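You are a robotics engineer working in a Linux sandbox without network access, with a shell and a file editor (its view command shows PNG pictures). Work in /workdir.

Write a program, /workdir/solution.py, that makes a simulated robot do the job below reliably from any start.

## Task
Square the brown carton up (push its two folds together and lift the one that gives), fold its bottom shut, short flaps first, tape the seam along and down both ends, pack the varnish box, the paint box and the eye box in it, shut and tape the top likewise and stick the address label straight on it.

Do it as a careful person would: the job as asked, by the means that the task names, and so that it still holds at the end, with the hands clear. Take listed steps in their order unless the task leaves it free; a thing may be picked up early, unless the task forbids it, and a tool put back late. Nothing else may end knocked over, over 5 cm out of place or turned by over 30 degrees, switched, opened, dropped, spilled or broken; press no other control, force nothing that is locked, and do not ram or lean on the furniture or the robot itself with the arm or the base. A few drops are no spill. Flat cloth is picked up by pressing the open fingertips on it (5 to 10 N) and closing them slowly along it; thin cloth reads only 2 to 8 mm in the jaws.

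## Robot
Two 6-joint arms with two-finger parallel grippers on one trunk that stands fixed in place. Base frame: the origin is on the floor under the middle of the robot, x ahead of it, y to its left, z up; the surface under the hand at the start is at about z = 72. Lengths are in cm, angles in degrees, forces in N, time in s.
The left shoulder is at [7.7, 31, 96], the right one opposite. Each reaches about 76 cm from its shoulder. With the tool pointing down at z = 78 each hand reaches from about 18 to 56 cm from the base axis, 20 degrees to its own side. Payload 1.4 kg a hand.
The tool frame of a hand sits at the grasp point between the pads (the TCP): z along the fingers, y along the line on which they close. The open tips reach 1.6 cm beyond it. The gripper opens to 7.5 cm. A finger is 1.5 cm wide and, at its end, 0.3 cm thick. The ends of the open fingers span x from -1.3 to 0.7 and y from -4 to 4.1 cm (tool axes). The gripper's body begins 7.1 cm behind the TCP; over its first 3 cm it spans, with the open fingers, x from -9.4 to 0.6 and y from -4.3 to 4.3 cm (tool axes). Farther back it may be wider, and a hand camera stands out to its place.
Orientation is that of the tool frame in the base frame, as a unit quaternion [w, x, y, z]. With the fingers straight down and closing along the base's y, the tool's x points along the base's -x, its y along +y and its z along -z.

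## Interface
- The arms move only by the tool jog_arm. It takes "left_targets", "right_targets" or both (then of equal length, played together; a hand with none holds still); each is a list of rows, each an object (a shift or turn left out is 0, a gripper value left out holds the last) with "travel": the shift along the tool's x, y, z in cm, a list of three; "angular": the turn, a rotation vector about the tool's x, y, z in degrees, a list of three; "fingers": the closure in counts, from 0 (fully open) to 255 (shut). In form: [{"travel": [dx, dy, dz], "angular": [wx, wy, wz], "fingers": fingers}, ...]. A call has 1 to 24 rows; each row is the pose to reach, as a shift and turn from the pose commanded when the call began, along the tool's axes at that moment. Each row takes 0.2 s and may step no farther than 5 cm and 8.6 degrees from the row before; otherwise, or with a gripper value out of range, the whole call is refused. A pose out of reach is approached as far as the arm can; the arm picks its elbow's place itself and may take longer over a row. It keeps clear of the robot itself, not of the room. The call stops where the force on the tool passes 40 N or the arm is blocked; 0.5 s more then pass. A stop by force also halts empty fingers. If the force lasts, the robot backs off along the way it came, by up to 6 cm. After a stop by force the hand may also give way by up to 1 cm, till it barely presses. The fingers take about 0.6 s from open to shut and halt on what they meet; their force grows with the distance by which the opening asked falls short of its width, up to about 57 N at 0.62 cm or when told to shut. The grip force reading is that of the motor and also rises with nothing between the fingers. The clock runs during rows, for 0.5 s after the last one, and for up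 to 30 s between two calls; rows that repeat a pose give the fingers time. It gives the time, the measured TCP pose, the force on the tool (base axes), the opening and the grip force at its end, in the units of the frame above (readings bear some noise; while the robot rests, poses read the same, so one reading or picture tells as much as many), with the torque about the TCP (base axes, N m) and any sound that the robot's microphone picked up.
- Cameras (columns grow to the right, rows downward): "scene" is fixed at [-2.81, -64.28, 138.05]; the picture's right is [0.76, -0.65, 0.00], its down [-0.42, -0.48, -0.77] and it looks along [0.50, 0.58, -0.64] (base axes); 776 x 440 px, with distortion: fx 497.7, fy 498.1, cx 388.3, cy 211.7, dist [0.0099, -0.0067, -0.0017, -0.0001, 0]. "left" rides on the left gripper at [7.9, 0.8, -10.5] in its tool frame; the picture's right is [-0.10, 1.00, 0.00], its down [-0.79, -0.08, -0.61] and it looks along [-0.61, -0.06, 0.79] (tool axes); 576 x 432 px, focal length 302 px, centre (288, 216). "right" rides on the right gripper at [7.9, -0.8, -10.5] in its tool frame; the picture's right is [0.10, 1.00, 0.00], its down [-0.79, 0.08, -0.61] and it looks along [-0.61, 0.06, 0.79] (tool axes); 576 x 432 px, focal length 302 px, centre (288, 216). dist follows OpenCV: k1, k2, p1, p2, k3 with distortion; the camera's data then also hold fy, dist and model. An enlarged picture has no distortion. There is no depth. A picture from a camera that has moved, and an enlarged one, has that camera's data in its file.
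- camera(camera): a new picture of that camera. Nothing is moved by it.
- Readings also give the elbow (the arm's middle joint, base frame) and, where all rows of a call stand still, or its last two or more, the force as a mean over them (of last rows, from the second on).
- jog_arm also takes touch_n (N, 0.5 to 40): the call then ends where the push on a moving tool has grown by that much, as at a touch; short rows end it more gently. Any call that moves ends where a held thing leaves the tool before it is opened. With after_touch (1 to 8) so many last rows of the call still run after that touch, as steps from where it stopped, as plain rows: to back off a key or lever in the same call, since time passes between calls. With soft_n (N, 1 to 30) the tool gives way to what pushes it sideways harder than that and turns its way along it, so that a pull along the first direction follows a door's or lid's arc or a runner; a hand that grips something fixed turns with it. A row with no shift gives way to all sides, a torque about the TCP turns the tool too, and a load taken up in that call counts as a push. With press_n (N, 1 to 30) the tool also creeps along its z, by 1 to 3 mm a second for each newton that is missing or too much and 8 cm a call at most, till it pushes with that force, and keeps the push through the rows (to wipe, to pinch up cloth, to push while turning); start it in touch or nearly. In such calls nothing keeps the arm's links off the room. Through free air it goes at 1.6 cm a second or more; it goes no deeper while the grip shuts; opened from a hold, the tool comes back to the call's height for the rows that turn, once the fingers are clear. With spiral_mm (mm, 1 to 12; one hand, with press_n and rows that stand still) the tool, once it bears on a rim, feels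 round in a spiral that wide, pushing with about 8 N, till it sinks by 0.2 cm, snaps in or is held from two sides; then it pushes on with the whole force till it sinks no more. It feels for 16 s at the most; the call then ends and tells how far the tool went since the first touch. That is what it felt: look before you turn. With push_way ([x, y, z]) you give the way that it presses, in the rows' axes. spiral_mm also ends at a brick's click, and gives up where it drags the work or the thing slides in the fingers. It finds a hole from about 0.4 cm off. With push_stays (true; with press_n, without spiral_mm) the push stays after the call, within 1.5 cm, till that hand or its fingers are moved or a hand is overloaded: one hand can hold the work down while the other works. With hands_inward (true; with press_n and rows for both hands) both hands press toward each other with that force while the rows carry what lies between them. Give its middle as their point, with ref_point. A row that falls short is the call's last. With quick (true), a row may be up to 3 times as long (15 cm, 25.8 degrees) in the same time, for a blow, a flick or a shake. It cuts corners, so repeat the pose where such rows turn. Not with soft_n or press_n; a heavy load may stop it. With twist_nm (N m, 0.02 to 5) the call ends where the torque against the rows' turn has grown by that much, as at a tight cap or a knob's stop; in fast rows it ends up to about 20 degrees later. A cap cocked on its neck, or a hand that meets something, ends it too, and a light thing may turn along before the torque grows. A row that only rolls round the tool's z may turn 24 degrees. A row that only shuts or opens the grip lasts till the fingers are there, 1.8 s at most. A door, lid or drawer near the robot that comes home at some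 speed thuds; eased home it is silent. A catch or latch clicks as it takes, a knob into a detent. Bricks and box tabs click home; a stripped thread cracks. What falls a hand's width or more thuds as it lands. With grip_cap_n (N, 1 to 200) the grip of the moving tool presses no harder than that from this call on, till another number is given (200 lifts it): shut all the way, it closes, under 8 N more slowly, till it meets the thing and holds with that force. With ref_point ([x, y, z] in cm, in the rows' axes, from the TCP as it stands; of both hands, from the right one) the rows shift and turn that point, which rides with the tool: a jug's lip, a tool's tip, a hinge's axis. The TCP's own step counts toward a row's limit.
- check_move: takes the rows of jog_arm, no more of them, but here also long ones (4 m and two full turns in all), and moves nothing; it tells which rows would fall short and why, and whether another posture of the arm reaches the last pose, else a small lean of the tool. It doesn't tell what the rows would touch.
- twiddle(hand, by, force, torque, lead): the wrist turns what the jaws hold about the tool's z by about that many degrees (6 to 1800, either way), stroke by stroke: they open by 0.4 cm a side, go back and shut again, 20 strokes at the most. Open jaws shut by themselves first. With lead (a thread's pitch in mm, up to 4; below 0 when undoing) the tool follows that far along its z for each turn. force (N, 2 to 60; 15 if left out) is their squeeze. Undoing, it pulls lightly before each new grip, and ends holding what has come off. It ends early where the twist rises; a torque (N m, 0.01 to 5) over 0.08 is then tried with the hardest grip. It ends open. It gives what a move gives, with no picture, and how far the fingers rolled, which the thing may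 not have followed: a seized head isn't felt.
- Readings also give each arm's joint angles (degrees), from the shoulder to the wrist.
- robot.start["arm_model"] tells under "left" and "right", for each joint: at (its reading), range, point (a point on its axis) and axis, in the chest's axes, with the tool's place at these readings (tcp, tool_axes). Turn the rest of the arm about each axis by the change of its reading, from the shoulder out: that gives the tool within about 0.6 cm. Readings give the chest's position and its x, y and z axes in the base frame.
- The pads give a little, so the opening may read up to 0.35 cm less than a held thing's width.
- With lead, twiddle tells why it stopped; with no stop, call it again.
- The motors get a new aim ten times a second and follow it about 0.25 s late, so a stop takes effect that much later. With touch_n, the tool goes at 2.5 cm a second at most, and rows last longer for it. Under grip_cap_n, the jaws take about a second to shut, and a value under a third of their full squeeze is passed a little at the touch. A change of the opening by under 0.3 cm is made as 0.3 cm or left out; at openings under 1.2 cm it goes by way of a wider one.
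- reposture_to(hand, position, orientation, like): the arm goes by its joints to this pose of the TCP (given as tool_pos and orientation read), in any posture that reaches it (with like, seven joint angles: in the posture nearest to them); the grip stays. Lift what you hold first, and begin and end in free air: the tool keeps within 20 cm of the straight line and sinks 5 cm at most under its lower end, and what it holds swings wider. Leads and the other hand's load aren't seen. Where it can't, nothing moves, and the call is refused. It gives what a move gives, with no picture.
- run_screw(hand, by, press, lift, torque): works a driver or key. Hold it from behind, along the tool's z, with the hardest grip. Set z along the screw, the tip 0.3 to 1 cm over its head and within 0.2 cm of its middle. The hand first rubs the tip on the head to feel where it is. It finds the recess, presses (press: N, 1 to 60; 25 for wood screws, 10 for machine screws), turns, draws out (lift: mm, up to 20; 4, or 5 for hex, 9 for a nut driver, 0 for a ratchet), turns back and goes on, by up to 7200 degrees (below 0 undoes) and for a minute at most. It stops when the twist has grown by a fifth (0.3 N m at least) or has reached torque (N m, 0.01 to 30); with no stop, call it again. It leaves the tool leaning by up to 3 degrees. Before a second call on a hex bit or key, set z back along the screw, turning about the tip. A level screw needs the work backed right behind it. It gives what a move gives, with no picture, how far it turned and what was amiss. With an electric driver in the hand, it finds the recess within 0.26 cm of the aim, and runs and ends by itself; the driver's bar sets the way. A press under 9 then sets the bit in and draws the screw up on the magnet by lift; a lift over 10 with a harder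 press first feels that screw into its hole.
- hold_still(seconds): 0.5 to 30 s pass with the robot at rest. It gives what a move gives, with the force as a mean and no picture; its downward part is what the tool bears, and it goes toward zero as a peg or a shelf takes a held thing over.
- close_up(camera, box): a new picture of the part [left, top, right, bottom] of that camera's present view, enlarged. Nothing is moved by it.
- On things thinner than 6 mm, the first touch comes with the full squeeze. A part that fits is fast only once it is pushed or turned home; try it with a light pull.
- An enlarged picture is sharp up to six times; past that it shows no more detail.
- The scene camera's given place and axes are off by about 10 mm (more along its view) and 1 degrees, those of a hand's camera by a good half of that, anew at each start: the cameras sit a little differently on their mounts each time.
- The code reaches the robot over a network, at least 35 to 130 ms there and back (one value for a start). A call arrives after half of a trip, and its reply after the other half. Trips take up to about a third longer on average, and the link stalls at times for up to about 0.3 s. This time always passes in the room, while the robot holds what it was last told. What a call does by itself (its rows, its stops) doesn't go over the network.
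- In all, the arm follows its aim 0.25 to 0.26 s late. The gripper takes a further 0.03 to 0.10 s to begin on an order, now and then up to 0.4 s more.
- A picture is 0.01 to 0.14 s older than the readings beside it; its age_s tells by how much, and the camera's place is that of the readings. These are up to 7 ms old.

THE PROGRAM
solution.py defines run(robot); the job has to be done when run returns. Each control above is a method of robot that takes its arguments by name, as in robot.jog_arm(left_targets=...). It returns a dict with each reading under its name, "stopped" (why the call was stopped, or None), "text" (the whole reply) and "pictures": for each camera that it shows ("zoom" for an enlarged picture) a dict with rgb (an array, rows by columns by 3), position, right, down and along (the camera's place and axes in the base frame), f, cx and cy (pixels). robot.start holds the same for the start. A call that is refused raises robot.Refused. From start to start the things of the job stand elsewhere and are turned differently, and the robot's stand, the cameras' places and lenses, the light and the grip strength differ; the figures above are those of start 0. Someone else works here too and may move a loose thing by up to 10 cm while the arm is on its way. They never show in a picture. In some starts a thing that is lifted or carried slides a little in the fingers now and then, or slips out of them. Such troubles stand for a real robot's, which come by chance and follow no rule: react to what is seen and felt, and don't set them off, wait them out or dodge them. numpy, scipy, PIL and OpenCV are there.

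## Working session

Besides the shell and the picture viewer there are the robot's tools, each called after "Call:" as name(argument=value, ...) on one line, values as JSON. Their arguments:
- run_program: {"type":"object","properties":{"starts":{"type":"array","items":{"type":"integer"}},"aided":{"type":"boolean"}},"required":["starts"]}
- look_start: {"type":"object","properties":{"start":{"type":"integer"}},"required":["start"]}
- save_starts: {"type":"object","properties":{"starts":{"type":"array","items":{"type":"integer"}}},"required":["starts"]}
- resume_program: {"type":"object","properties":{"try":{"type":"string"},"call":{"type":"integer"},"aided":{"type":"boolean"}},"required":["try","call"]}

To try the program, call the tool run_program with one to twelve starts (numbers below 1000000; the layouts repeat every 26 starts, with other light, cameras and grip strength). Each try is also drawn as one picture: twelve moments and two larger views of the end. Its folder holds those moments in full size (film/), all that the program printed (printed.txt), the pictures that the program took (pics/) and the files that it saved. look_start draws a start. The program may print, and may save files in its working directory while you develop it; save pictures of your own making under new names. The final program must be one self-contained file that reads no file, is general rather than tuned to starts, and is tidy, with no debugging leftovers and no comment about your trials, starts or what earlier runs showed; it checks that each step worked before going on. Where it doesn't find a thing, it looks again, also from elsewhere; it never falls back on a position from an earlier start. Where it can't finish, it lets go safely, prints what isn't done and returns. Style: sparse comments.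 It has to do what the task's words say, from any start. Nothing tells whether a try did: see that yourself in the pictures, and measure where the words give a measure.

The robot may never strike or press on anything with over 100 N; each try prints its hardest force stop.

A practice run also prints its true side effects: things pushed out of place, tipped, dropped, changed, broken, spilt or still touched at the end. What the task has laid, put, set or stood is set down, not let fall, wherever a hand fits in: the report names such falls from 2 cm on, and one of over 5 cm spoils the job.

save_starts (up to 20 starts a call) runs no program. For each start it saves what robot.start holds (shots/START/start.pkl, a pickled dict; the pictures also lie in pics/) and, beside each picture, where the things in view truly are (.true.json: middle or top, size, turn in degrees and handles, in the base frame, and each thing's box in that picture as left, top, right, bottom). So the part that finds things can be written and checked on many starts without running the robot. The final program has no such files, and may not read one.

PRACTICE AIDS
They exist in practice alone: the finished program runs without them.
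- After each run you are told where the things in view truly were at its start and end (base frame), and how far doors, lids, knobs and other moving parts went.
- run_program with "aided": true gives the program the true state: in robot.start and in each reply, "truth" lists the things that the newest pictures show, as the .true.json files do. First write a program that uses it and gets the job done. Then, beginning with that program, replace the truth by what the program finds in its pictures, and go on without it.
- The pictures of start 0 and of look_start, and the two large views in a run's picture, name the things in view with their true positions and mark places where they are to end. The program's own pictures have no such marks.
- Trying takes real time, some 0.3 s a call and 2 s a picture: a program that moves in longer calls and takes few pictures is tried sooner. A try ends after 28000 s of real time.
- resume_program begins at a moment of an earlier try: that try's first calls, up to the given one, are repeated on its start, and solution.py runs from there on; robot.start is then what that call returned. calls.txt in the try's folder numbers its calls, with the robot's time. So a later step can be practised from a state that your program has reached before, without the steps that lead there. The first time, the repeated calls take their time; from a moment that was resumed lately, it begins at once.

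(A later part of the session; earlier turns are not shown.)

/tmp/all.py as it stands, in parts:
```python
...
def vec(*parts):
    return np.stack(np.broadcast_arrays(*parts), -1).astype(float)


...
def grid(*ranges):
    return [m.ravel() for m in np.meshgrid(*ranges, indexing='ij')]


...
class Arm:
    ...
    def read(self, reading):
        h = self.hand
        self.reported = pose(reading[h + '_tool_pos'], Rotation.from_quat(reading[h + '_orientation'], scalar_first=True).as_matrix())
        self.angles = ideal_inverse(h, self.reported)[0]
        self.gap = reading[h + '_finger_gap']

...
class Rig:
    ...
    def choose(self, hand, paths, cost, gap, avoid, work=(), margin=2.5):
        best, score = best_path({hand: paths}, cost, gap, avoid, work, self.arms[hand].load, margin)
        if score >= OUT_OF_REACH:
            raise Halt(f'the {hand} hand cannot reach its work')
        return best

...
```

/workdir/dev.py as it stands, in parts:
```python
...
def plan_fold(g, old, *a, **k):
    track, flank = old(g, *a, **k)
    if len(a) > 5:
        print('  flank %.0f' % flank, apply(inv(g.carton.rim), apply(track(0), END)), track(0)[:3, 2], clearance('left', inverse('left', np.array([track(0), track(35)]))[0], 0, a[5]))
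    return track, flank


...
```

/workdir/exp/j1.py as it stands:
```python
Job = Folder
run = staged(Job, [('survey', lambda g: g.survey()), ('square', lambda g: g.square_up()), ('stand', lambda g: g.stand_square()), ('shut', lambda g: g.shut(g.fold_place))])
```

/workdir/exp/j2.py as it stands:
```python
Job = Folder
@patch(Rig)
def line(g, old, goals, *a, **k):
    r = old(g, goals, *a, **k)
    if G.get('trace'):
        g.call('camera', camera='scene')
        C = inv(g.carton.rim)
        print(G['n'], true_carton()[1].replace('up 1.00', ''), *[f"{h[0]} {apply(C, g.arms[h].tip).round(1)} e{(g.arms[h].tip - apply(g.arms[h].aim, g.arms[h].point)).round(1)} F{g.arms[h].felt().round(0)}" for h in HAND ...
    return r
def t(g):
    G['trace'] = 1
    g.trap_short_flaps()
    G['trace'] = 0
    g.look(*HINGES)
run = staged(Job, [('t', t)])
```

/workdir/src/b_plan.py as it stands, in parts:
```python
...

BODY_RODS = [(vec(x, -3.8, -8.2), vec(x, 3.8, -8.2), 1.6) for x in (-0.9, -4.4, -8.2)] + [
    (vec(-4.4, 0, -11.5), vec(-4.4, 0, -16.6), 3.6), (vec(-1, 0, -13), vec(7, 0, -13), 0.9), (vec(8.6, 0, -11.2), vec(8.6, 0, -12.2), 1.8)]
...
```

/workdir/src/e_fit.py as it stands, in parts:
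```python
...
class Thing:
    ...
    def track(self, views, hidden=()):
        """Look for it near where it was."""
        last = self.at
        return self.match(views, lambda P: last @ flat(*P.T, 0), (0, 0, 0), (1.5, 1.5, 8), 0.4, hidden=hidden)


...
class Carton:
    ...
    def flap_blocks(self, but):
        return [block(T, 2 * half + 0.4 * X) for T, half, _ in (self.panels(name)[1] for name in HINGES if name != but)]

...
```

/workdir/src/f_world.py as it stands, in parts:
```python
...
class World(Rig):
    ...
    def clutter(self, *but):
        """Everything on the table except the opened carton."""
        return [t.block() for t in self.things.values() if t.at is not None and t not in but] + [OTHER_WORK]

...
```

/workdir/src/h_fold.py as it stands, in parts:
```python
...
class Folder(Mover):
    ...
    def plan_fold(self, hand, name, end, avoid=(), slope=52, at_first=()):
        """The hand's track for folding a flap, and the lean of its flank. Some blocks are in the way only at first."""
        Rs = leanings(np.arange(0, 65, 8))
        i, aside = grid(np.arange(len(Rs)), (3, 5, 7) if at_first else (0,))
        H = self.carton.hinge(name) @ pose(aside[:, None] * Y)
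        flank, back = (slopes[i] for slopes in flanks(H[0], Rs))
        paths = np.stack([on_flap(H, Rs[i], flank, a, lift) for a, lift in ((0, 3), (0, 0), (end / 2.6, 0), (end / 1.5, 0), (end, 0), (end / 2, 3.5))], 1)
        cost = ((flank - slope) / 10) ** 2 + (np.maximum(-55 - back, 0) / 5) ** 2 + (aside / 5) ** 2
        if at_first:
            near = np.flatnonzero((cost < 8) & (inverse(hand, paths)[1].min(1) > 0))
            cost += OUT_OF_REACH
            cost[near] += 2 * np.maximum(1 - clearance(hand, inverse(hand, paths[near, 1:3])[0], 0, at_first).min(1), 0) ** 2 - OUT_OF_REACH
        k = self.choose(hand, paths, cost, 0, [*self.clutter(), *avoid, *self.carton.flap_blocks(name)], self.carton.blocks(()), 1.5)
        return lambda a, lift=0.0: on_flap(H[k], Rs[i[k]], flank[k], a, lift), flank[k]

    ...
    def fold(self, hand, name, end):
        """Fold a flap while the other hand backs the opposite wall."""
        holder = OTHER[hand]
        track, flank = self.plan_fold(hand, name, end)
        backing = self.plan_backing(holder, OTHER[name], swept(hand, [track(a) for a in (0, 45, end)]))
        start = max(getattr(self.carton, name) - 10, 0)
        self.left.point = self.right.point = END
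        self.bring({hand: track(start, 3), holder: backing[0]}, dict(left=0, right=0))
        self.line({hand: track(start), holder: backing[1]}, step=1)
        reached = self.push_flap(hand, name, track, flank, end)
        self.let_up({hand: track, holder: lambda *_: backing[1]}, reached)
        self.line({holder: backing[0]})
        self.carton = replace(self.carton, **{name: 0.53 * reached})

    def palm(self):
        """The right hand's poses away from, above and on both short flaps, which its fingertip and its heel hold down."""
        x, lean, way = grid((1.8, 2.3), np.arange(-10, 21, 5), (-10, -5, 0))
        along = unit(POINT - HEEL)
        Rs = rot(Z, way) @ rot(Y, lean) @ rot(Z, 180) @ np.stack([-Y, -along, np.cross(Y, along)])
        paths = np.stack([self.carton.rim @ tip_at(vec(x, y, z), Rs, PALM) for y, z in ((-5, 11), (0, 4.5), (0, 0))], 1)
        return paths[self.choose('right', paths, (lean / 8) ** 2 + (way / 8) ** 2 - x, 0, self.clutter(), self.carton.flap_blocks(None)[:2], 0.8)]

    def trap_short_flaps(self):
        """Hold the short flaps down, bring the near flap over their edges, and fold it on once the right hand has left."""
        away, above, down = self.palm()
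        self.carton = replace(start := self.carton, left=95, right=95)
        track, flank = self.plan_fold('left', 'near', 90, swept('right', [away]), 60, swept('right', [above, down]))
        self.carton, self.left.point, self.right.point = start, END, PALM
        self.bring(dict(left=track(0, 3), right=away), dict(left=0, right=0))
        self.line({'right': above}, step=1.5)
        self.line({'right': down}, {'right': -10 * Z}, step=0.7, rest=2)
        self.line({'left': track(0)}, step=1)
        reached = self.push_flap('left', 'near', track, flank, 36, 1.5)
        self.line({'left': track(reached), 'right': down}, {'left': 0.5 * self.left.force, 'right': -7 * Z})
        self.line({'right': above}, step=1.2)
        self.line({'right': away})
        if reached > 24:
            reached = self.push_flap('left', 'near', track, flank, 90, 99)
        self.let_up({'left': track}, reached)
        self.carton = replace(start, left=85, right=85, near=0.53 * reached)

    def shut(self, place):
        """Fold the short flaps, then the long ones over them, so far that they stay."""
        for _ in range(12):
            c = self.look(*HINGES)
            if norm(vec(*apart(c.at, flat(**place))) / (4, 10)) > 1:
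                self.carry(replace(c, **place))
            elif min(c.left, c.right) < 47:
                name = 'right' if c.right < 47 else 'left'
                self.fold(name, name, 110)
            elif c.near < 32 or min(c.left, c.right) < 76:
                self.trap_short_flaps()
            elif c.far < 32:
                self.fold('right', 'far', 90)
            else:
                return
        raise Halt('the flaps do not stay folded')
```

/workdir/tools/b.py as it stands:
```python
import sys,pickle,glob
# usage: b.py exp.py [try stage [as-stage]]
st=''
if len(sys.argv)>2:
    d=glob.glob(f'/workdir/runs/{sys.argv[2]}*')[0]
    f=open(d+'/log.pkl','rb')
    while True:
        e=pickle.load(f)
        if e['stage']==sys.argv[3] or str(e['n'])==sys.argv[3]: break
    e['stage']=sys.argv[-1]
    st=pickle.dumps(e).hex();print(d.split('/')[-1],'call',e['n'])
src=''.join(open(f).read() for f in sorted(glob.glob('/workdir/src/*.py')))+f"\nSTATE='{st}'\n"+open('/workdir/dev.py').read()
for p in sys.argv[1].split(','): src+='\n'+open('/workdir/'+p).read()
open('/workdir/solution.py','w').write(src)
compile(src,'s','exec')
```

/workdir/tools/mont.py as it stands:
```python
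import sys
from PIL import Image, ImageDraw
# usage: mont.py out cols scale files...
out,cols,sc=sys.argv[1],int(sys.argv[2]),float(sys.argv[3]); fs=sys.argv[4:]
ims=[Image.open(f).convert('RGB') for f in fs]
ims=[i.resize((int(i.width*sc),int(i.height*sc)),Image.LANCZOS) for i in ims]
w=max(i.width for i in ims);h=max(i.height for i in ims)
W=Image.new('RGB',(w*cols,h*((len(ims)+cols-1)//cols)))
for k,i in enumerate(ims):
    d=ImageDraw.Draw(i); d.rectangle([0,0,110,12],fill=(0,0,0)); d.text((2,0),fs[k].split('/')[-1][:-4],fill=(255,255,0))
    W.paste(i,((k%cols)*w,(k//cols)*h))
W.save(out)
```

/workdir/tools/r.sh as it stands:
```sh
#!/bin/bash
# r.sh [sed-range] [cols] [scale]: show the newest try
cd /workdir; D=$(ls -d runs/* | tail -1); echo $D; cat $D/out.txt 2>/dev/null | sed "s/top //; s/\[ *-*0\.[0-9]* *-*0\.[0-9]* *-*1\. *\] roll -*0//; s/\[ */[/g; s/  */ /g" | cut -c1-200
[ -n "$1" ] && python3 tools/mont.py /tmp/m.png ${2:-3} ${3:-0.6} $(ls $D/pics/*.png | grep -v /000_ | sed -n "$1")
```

Call:
resume_program(try="056_start26", call=180, aided=true)

```text
start 26: the program ran to its end; ended at 373 s after 45 calls; force stops 0; side effects: none; picture: runs/059_start26/film.png
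truly, at the start (base frame, cm): varnish box middle [35.7, 7.6, 74.1], turned 95.0 degrees; brown carton inside top [41.3, -13.8, 79.8], turned -122.0 degrees; paint box middle [46.1, 8.4, 73.6], turned 126.0 degrees; eye box middle [44.6, 21.1, 73.4], turned 63.0 degrees; address label middle [59.6, 5.0, 79.5], turned -77.0 degrees; gift tray middle [25.3, 55.0, 73.7], turned -90.0 degrees; brown carton back bottom flap middle [29.6, -24.2, 73.1], turned to 0.0 degrees (shut 90.0, open 0.0); brown carton front bottom flap middle [37.5, -11.4, 72.2], turned to 0.0 degrees (shut 90.0, open 0.0); brown carton left bottom flap middle [39.4, -9.1, 72.8], turned to 0.0 degrees (shut 90.0, open 0.0); brown carton right bottom flap middle [28.4, -27.0, 72.4], turned to -0.0 degrees (shut 90.0, open 0.0); folded yellow t-shirt middle [46.5, 54.5, 75.0], turned -89.0 degrees; brown carton back wall middle [37.2, -28.9, 73.1], turned to 178.0 degrees (shut 90.0, open 0.0); folded blue t-shirt middle [45.7, 54.9, 73.0], turned -91.0 degrees; brown carton left wall middle [46.6, -13.5, 72.8], turned to 2.0 degrees (shut 90.0, open 0.0); brown carton right wall middle [35.6, -31.4, 72.4], turned to 2.0 degrees (shut 90.0, open 0.0); brown carton back top flap middle [44.8, -33.5, 73.1], turned to 0.0 degrees (shut 90.0, open 0.0)
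truly, at the end (base frame, cm): brown carton middle [32.9, -15.6, 84.6], turned -89.0 degrees; varnish box middle [32.3, 17.4, 74.1], turned 119.0 degrees; brown carton inside top [40.5, -15.5, 89.1], turned -89.0 degrees; paint box middle [54.5, 19.2, 73.6], turned 90.0 degrees; eye box middle [44.6, 21.1, 73.4], turned 63.0 degrees; address label middle [59.6, 5.0, 79.5], turned -77.0 degrees; brown carton front bottom flap middle [33.7, -15.6, 93.4], turned to 12.4 degrees (shut 90.0, open 0.0); brown carton left bottom flap middle [40.4, -8.8, 89.7], turned to 84.6 degrees (shut 90.0, open 0.0); brown carton right bottom flap middle [40.7, -22.8, 90.6], turned to 70.2 degrees (shut 90.0, open 0.0); brown carton left wall middle [40.4, -5.0, 84.6], turned to 88.3 degrees (shut 90.0, open 0.0); brown carton back bottom flap middle [48.3, -15.8, 93.5], turned to -0.8 degrees (shut 90.0, open 0.0); brown carton right wall middle [40.7, -26.4, 84.6], turned to 88.3 degrees (shut 90.0, open 0.0); brown carton back wall middle [48.2, -15.8, 84.6], turned to 91.7 degrees (shut 90.0, open 0.0); brown carton left top flap middle [40.4, -5.0, 76.2], turned to 0.0 degrees (shut 90.0, open 0.0); brown carton front top flap middle [32.9, -15.6, 75.8], turned to 0.6 degrees (shut 90.0, open 0.0); brown carton right top flap middle [40.7, -26.4, 76.2], turned to -0.0 degrees (shut 90.0, open 0.0)
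truly, parts that move: brown carton back bottom flap turns from 90 (shut) to 0 (open) degrees: 0 at the start, -0.8 to 0 on the way, -0.8 at the end; brown carton front bottom flap turns from 90 (shut) to 0 (open) degrees: 0 at the start, -1.2 to 30.8 on the way, 12.4 at the end; brown carton left bottom flap turns from 90 (shut) to 0 (open) degrees: 0 at the start, 0 to 101.1 on the way, 84.6 at the end; brown carton right bottom flap turns from 90 (shut) to 0 (open) degrees: -0 at the start, -0 to 113.4 on the way, 70.2 at the end; brown carton back wall turns from 90 (shut) to 0 (open) degrees: 178 at the start, 91.4 to 178 on the way, 91.7 at the end; brown carton left wall turns from 90 (shut) to 0 (open) degrees: 2 at the start, 2 to 88.6 on the way, 88.3 at the end; brown carton right wall turns from 90 (shut) to 0 (open) degrees: 2 at the start, 2 to 88.6 on the way, 88.3 at the end; brown carton back top flap turns from 90 (shut) to 0 (open) degrees: 0 at the start, 0 to 7.9 on the way, 1.5 at the end
```

```bash
cd /workdir && tools/r.sh
```

```text
runs/059_start26
== t call 180 t 325.2
180 > trap_short_flaps
 flank 56 [-9.58 3.15 6.71] [-0. -0.9 -0.44] [2.03 0.85]
185 (37.1 -14.7 z84.6) yaw 0.5 skew -3.2 up -1.00 Bl=59 Br=57 l [-11.3 3.2 9.1] e[-0. 0. -0.1] F[-0. 0. 0.] r [1.8 -0. 4.6] e[0. -0. 0.1] F[0. -0. -0.]
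187 (37.1 -14.7 z84.6) yaw 0.3 skew -2.6 up -1.00 Bl=98 Br=111 l [-11.3 3.2 9.1] e[-0.1 0. -0.1] F[-0. 0. 0.] r [1.3 -0.5 -1.3] e[-0.5 -0.5 -1.3] F[-1. -1. -5.]
189 (37.1 -14.7 z84.6) yaw 0.3 skew -2.6 up -1.00 Bl=98 Br=111 l [-9.6 3.1 6.6] e[-0. -0. -0.1] F[0. 0. 0.] r [1.3 -0.5 -1.4] e[-0.5 -0.5 -1.4] F[-1. -1. -5.]
191 (37.2 -14.7 z84.6) yaw 0.3 skew -2.6 up -1.00 Bf=13 Bl=101 Br=113 l [-7.6 3.2 6.3] e[0.1 0. -0.1] F[2. -0. -3.] r [1.2 -0.5 -1.6] e[-0.5 -0.5 -1.6] F[-2. -2. -3.]
193 (37.3 -14.7 z84.6) yaw 0.2 skew -2.4 up -1.00 Bf=23 Bl=101 Br=113 l [-6.1 3.2 6. ] e[-0.3 0. 0.4] F[3. -1. -4.] r [1.3 -0.5 -1.6] e[-0.5 -0.5 -1.6] F[-2. -2. -3.]
195 (37.3 -14.7 z84.6) yaw 0.2 skew -2.4 up -1.00 Bf=31 Bl=101 Br=113 l [-5.2 3.2 5.5] e[0. 0. 0.3] F[3. -1. -4.] r [1.3 -0.5 -1.6] e[-0.5 -0.5 -1.6] F[-3. -2. -3.]
197 (37.3 -14.7 z84.6) yaw 0.2 skew -2.4 up -1.00 Bf=30 Bl=101 Br=113 l [-5.4 3.1 5.7] e[-0. -0. 0.4] F[2. -2. -3.] r [1.4 -0.5 -1.5] e[-0.4 -0.5 -1.5] F[-2. -2. -0.]
199 (38.3 -14.7 z84.6) yaw -1.0 skew -1.4 up -1.00 Bf=22 Bl=86 Br=79 Tb=3 l [-5.3 3.1 6.1] e[0.1 -0.1 0.8] F[1. -2. -3.] r [2. -0.1 4.3] e[0.2 -0.1 -0.2] F[-0. 0. 1.]
201 (38.3 -14.7 z84.6) yaw -1.0 skew -1.4 up -1.00 Bf=22 Bl=86 Br=79 Tb=3 l [-5.3 3. 6.1] e[0.1 -0.1 0.8] F[1. -2. -3.] r [1.9 -5.1 11. ] e[0.1 -0.1 -0. ] F[0. 0. -0.]
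203 (39.9 -15.0 z84.6) yaw 0.0 skew -1.4 up -1.00 Bf=22 Bl=86 Br=79 Tb=6 l [-3.6 2.7 5.9] e[0.7 -0.5 1.7] F[2. -1. -5.] r [1.9 -5.1 11. ] e[0.1 -0.1 -0. ] F[0. 0. -0.]
205 (41.1 -15.3 z84.6) yaw 0.8 skew -1.4 up -1.00 Bf=23 Bl=86 Br=80 Tb=5 l [-2.4 2.4 5.9] e[1.1 -0.8 2.6] F[2. -0. -7.] r [1.9 -5.1 11. ] e[0.1 -0.1 -0. ] F[0. 0. -0.]
207 (41.4 -15.3 z84.6) yaw 0.9 skew -1.5 up -1.00 Bf=24 Bl=86 Br=80 Tb=7 Tf=-3 l [-2. 2.4 5.8] e[1.3 -0.8 2.9] F[2. -1. -8.] r [1.9 -5.1 11. ] e[0.1 -0.1 -0. ] F[0. 0. -0.]
209 (41.4 -15.3 z84.6) yaw 0.9 skew -1.5 up -1.00 Bf=25 Bl=86 Br=80 Tb=7 Tf=-3 l [-1.7 2.4 5.6] e[1.4 -0.8 3. ] F[2. -1. -9.] r [1.9 -5.1 11. ] e[0.1 -0.1 -0. ] F[0. 0. -0.]
211 (41.5 -15.3 z84.6) yaw 1.1 skew -1.6 up -1.00 Bf=26 Bl=86 Br=80 Tb=8 Tf=-4 l [-1.5 2.4 5.5] e[1.6 -0.8 2.9] F[3. -1. -10.] r [1.9 -5.1 11. ] e[0.1 -0.1 -0. ] F[0. 0. -0.]
213 (41.6 -15.3 z84.6) yaw 1.1 skew -1.7 up -1.00 Bf=28 Bl=87 Br=81 Tb=8 Tf=-4 l [-1.2 2.4 5.4] e[1.8 -0.8 2.9] F[3. -1. -11.] r [1.9 -5.1 11. ] e[0.1 -0.1 0. ] F[0. 0. -0.]
215 (41.0 -15.2 z84.7) yaw 1.5 skew -1.9 up -1.00 Bf=14 Bl=86 Br=71 l [-4.1 2.4 6.5] e[0.3 -0.7 1.9] F[-0. 2. -3.] r [1.9 -5.1 11. ] e[0.1 -0.1 0. ] F[0. 0. -0.]
217 (40.9 -15.2 z84.6) yaw 1.5 skew -1.7 up -1.00 Bf=12 Bl=85 Br=70 l [-5.8 3.1 5.9] e[-0. -0. 0.] F[0. 1. -0.] r [1.9 -5.1 11. ] e[0.1 -0.1 0. ] F[0. 1. -0.]
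219 (40.9 -15.2 z84.6) yaw 1.5 skew -1.7 up -1.00 Bf=12 Bl=85 Br=70 l [-8.5 3.1 9.1] e[0. -0. 0.2] F[-0. -0. -0.] r [2. -5.1 11. ] e[0.2 -0.1 0. ] F[0. 1. -0.]
225 SEEN (41.1 -15.1) yaw 1.5 skew -1.8 n11 f1 l85 r71 like 0.91 1s | TRUE (40.9 -15.2 z84.6) yaw 1.5 skew -1.7 up -1.00 Bf=12 Bl=85 Br=70
== end call 225 t 373.2
```

```bash
cd /workdir && python3 - <<'E'
def sub(f,a,b,n=1):
    s=open(f).read(); assert a in s,(f,a); open(f,'w').write(s.replace(a,b,n))
f='src/h_fold.py'
sub('src/b_plan.py',"(vec(x, -3.8, -8.2), vec(x, 3.8, -8.2), 1.6)","(vec(x, -3.1, -8.4), vec(x, 3.1, -8.4), 1.6)")
sub(f,'''        x, lean, way = grid((1.8, 2.3), np.arange(-10, 21, 5), (-10, -5, 0))
''','''        lean, way = grid(np.arange(-10, 11, 5), (-10, -5, 0))
''')
sub(f,'''for y, z in ((-5, 11), (0, 4.5), (0, 0))], 1)
        return paths[self.choose('right', paths, (lean / 8) ** 2 + (way / 8) ** 2 - x, 0, self.clutter(), self.carton.flap_blocks(None)[:2], 0.8)]''',
'''for x, y, z in ((1.8, -5, 11), (2.2, 0, 4.5), (3.6, 0, 0))], 1)
        return paths[self.choose('right', paths, (lean / 4) ** 2 + (way / 4) ** 2, 0, self.clutter())]''')
sub(f,"flank, 36, 1.5)","flank, 56, 1.5)")
sub(f,"if reached > 24:","if reached > 34:")
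sub(f,"flank, 90, 99)","80, 90, 99)")
sub(f,"        self.line({'left': track(reached), 'right': down}, {'left': 0.5 * self.left.force, 'right': -7 * Z})","        self.line({'left': track(reached), 'right': down}, {'left': -3 * Z, 'right': -7 * Z})")
sub(f,"(end / 2.6, 0), (end / 1.5, 0)","(end / 1.8, 0), (end / 1.3, 0)")
sub(f,"track, flank = self.plan_fold(hand, name, end)","track, flank = self.plan_fold(hand, name, end)")
sub(f,"min(c.left, c.right) < 76","min(c.left, c.right) < 78")
sub('dev.py',"track(35)","track(50)")
E
python3 tools/b.py exp/j1.py && python3 tools/dry.py 0,2,5,7,14,23 v | cut -c1-170 | grep  "flank\|trap_short_flaps'\|HALT\|CRASH\|lack\|palm";  python3 tools/b.py exp/j2.py 056_start26 180 t
```

```text
  flank 59 [-9.62  3.    6.81] [-0.   -0.64 -0.77] [4.32 0.35]
  flank 53 [-9.54  3.    6.62] [-0.   -0.64 -0.77] [5.32 0.89]
  flank 53 [-9.54  3.    6.62] [-0.   -0.64 -0.77] [5.33 0.89]
  flank 56 [-9.58  3.    6.71] [-0.   -0.64 -0.77] [5.4  1.79]
  flank 59 [-9.62  3.    6.81] [-0.   -0.64 -0.77] [4.32 0.35]
  flank 56 [-9.58  3.    6.71] [-0.   -0.64 -0.77] [5.4  1.79]
056_start26 call 180
```

Call:
resume_program(try="056_start26", call=180, aided=true)

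```text
start 26: the program ran to its end; ended at 374 s after 45 calls; force stops 0; side effects: none; picture: runs/060_start26/film.png
truly, at the start (base frame, cm): varnish box middle [35.7, 7.6, 74.1], turned 95.0 degrees; brown carton inside top [41.3, -13.8, 79.8], turned -122.0 degrees; paint box middle [46.1, 8.4, 73.6], turned 126.0 degrees; eye box middle [44.6, 21.1, 73.4], turned 63.0 degrees; address label middle [59.6, 5.0, 79.5], turned -77.0 degrees; gift tray middle [25.3, 55.0, 73.7], turned -90.0 degrees; brown carton back bottom flap middle [29.6, -24.2, 73.1], turned to 0.0 degrees (shut 90.0, open 0.0); brown carton front bottom flap middle [37.5, -11.4, 72.2], turned to 0.0 degrees (shut 90.0, open 0.0); brown carton left bottom flap middle [39.4, -9.1, 72.8], turned to 0.0 degrees (shut 90.0, open 0.0); brown carton right bottom flap middle [28.4, -27.0, 72.4], turned to -0.0 degrees (shut 90.0, open 0.0); folded yellow t-shirt middle [46.5, 54.5, 75.0], turned -89.0 degrees; brown carton back wall middle [37.2, -28.9, 73.1], turned to 178.0 degrees (shut 90.0, open 0.0); folded blue t-shirt middle [45.7, 54.9, 73.0], turned -91.0 degrees; brown carton left wall middle [46.6, -13.5, 72.8], turned to 2.0 degrees (shut 90.0, open 0.0); brown carton right wall middle [35.6, -31.4, 72.4], turned to 2.0 degrees (shut 90.0, open 0.0); brown carton back top flap middle [44.8, -33.5, 73.1], turned to 0.0 degrees (shut 90.0, open 0.0)
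truly, at the end (base frame, cm): brown carton middle [29.9, -14.7, 84.6], turned -93.0 degrees; varnish box middle [32.3, 17.4, 74.1], turned 119.0 degrees; paint box middle [54.5, 19.2, 73.6], turned 90.0 degrees; eye box middle [44.6, 21.1, 73.4], turned 63.0 degrees; address label middle [59.6, 5.0, 79.5], turned -77.0 degrees; brown carton front bottom flap middle [32.4, -14.8, 92.6], turned to 41.5 degrees (shut 90.0, open 0.0); brown carton left bottom flap middle [37.7, -8.5, 89.4], turned to 88.5 degrees (shut 90.0, open 0.0); brown carton right bottom flap middle [37.4, -22.2, 89.8], turned to 83.4 degrees (shut 90.0, open 0.0); brown carton back bottom flap middle [45.2, -16.0, 93.5], turned to -0.3 degrees (shut 90.0, open 0.0); brown carton left wall middle [38.0, -4.7, 84.6], turned to 87.4 degrees (shut 90.0, open 0.0); brown carton right wall middle [37.1, -26.0, 84.6], turned to 87.4 degrees (shut 90.0, open 0.0); brown carton back wall middle [45.2, -16.0, 84.6], turned to 92.6 degrees (shut 90.0, open 0.0); brown carton left top flap middle [38.0, -4.7, 76.2], turned to 0.0 degrees (shut 90.0, open 0.0); brown carton front top flap middle [29.9, -14.7, 75.8], turned to 0.4 degrees (shut 90.0, open 0.0); brown carton right top flap middle [37.0, -26.0, 76.2], turned to -0.0 degrees (shut 90.0, open 0.0); brown carton back top flap middle [45.1, -16.0, 75.8], turned to 2.1 degrees (shut 90.0, open 0.0)
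truly, parts that move: brown carton back bottom flap turns from 90 (shut) to 0 (open) degrees: 0 at the start, -0.8 to 0 on the way, -0.3 at the end; brown carton front bottom flap turns from 90 (shut) to 0 (open) degrees: 0 at the start, -1.2 to 85.9 on the way, 41.5 at the end; brown carton left bottom flap turns from 90 (shut) to 0 (open) degrees: 0 at the start, 0 to 97.2 on the way, 88.5 at the end; brown carton right bottom flap turns from 90 (shut) to 0 (open) degrees: -0 at the start, -0 to 108.1 on the way, 83.4 at the end; brown carton back wall turns from 90 (shut) to 0 (open) degrees: 178 at the start, 92.4 to 178 on the way, 92.6 at the end; brown carton left wall turns from 90 (shut) to 0 (open) degrees: 2 at the start, 2 to 87.6 on the way, 87.4 at the end; brown carton right wall turns from 90 (shut) to 0 (open) degrees: 2 at the start, 2 to 87.6 on the way, 87.4 at the end; brown carton back top flap turns from 90 (shut) to 0 (open) degrees: 0 at the start, 0 to 5.4 on the way, 2.1 at the end
```

```bash
cd /workdir && tools/r.sh | sed 's/up -1.00//; s/ z84.6//'
```

```text
runs/060_start26
== t call 180 t 325.2
180 > trap_short_flaps
 flank 59 [-9.62 3.15 6.82] [-0. -0.64 -0.77] [4.4 0.44]
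185 (37.1 -14.7) yaw 0.7 skew -3.2  Bl=59 Br=57 l [-11.1 3.2 9.4] e[0.1 0.1 0. ] F[-0. -1. -0.] r [2.3 0. 4.5] e[0.1 0. -0. ] F[0. -0. -0.]
187 (37.4 -14.8) yaw 0.6 skew -2.6  Bl=96 Br=107 l [-11.1 3.2 9.4] e[0.1 0.1 0. ] F[-0. -1. -0.] r [2.9 -0.6 -1.2] e[-0.7 -0.6 -1.2] F[0. 1. -7.]
189 (37.4 -14.8) yaw 0.6 skew -2.6  Bl=96 Br=107 l [-9.5 3.1 6.8] e[0.1 -0.1 -0. ] F[-0. 0. 0.] r [2.9 -0.6 -1.2] e[-0.7 -0.6 -1.2] F[0. 1. -7.]
191 (37.6 -14.8) yaw 0.6 skew -2.6  Bf=11 Bl=96 Br=108 Tb=4 l [-7.5 3.2 6.5] e[0.1 0.1 -0. ] F[2. -1. -4.] r [3. -0.5 -1.3] e[-0.6 -0.5 -1.3] F[-1. -0. -6.]
193 (37.8 -14.8) yaw 0.7 skew -2.5  Bf=23 Bl=97 Br=108 Tb=5 l [-5.8 3.2 6.1] e[-0.1 0.1 0.5] F[2. -2. -5.] r [3.2 -0.6 -1.3] e[-0.4 -0.6 -1.3] F[-2. -1. -5.]
195 (37.8 -14.8) yaw 0.7 skew -2.5  Bf=38 Bl=97 Br=108 Tb=5 l [-4. 3.2 5.1] e[0.4 0. 0.6] F[2. -2. -5.] r [3.2 -0.5 -1.3] e[-0.4 -0.5 -1.3] F[-2. -1. -5.]
197 (37.8 -14.8) yaw 0.7 skew -2.5  Bf=50 Bl=97 Br=108 Tb=5 l [-3. 3.2 4.1] e[0.6 0. 0.7] F[1. -2. -4.] r [3.2 -0.5 -1.3] e[-0.4 -0.5 -1.3] F[-1. -1. -5.]
199 (37.8 -14.8) yaw 0.7 skew -2.5  Bf=49 Bl=97 Br=108 Tb=5 l [-3.3 3. 4.2] e[0.4 -0.1 0.6] F[-0. -1. -4.] r [3.3 -0.5 -1.3] e[-0.3 -0.5 -1.3] F[-1. -1. -3.]
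201 (37.5 -14.9) yaw -0.6 skew -2.4  Bf=48 Bl=89 Br=85 Tb=3 l [-3.5 3. 4.3] e[0.2 -0.2 0.7] F[-0. -2. -4.] r [2.5 -0.2 4.4] e[0.3 -0.2 -0.1] F[-1. 1. 1.]
203 (37.5 -14.9) yaw -0.7 skew -2.4  Bf=48 Bl=89 Br=85 Tb=3 l [-3.5 3. 4.3] e[0.2 -0.2 0.7] F[0. -2. -4.] r [1.8 -5. 10.9] e[0. 0. -0.1] F[-0. -0. 0.]
205 (37.6 -14.9) yaw -0.7 skew -2.6  Bf=58 Bl=89 Br=86 Tb=3 l [-2.6 3.1 3. ] e[0.5 -0. 0.5] F[0. -2. -5.] r [1.8 -5. 10.9] e[0. 0. -0.1] F[-0. -0. 0.]
207 (37.7 -14.9) yaw -0.7 skew -2.6  Bf=67 Bl=89 Br=87 Tb=4 l [-2.6 2.9 2.1] e[0. -0.3 0.7] F[1. -1. -5.] r [1.8 -5. 10.9] e[0. 0. -0.1] F[-0. -0. 0.]
209 (37.7 -14.9) yaw -0.7 skew -2.6  Bf=73 Bl=89 Br=88 Tb=4 l [-2.6 2.9 1.5] e[-0. -0.2 0.9] F[1. -0. -6.] r [1.9 -5. 11. ] e[0.1 0. -0. ] F[0. -0. 0.]
211 (37.6 -14.9) yaw -0.7 skew -2.6  Bf=80 Bl=89 Br=89 Tb=3 l [-2.5 2.9 1. ] e[-0. -0.3 0.6] F[0. 0. -6.] r [1.9 -5. 11. ] e[0.1 -0. -0. ] F[-0. -0. 0.]
213 (37.6 -14.9) yaw -0.7 skew -2.6  Bf=86 Bl=90 Br=89 Tb=3 l [-2.5 2.9 0.5] e[0. -0.2 0.1] F[0. 1. -6.] r [1.8 -5. 11.1] e[0. -0. 0.1] F[0. 0. -0.]
215 (37.9 -15.0) yaw -1.2 skew -2.6  Bf=64 Bl=89 Br=87 l [-2.9 2.7 2.8] e[-0.2 -0.5 1. ] F[1. -0. -2.] r [1.8 -5. 11.1] e[0. -0. 0.1] F[0. 0. -0.]
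217 (37.9 -14.9) yaw -1.8 skew -2.6  Bf=49 Bl=89 Br=85 l [-3.7 2.8 4.3] e[0. -0.3 0.6] F[0. 0. -1.] r [1.8 -5. 11.1] e[0. -0. 0.1] F[-0. 0. -0.]
219 (37.9 -14.9) yaw -1.8 skew -2.6  Bf=42 Bl=88 Br=83 l [-6.8 3.3 7.8] e[-0.1 0.1 -0.2] F[0. -0. 0.] r [1.9 -5. 11.1] e[0.1 -0. 0.1] F[0. 0. -0.]
225 SEEN (38.1 -14.9) yaw -1.7 skew -3.0 n42 f2 l86 r84 like 0.93 1s | TRUE (37.9 -14.9) yaw -1.9 skew -2.6  Bf=42 Bl=88 Br=83
== end call 225 t 373.5
```

```bash
cd /workdir
python3 tools/b.py exp/j1.py
```

```text
(no output)
```

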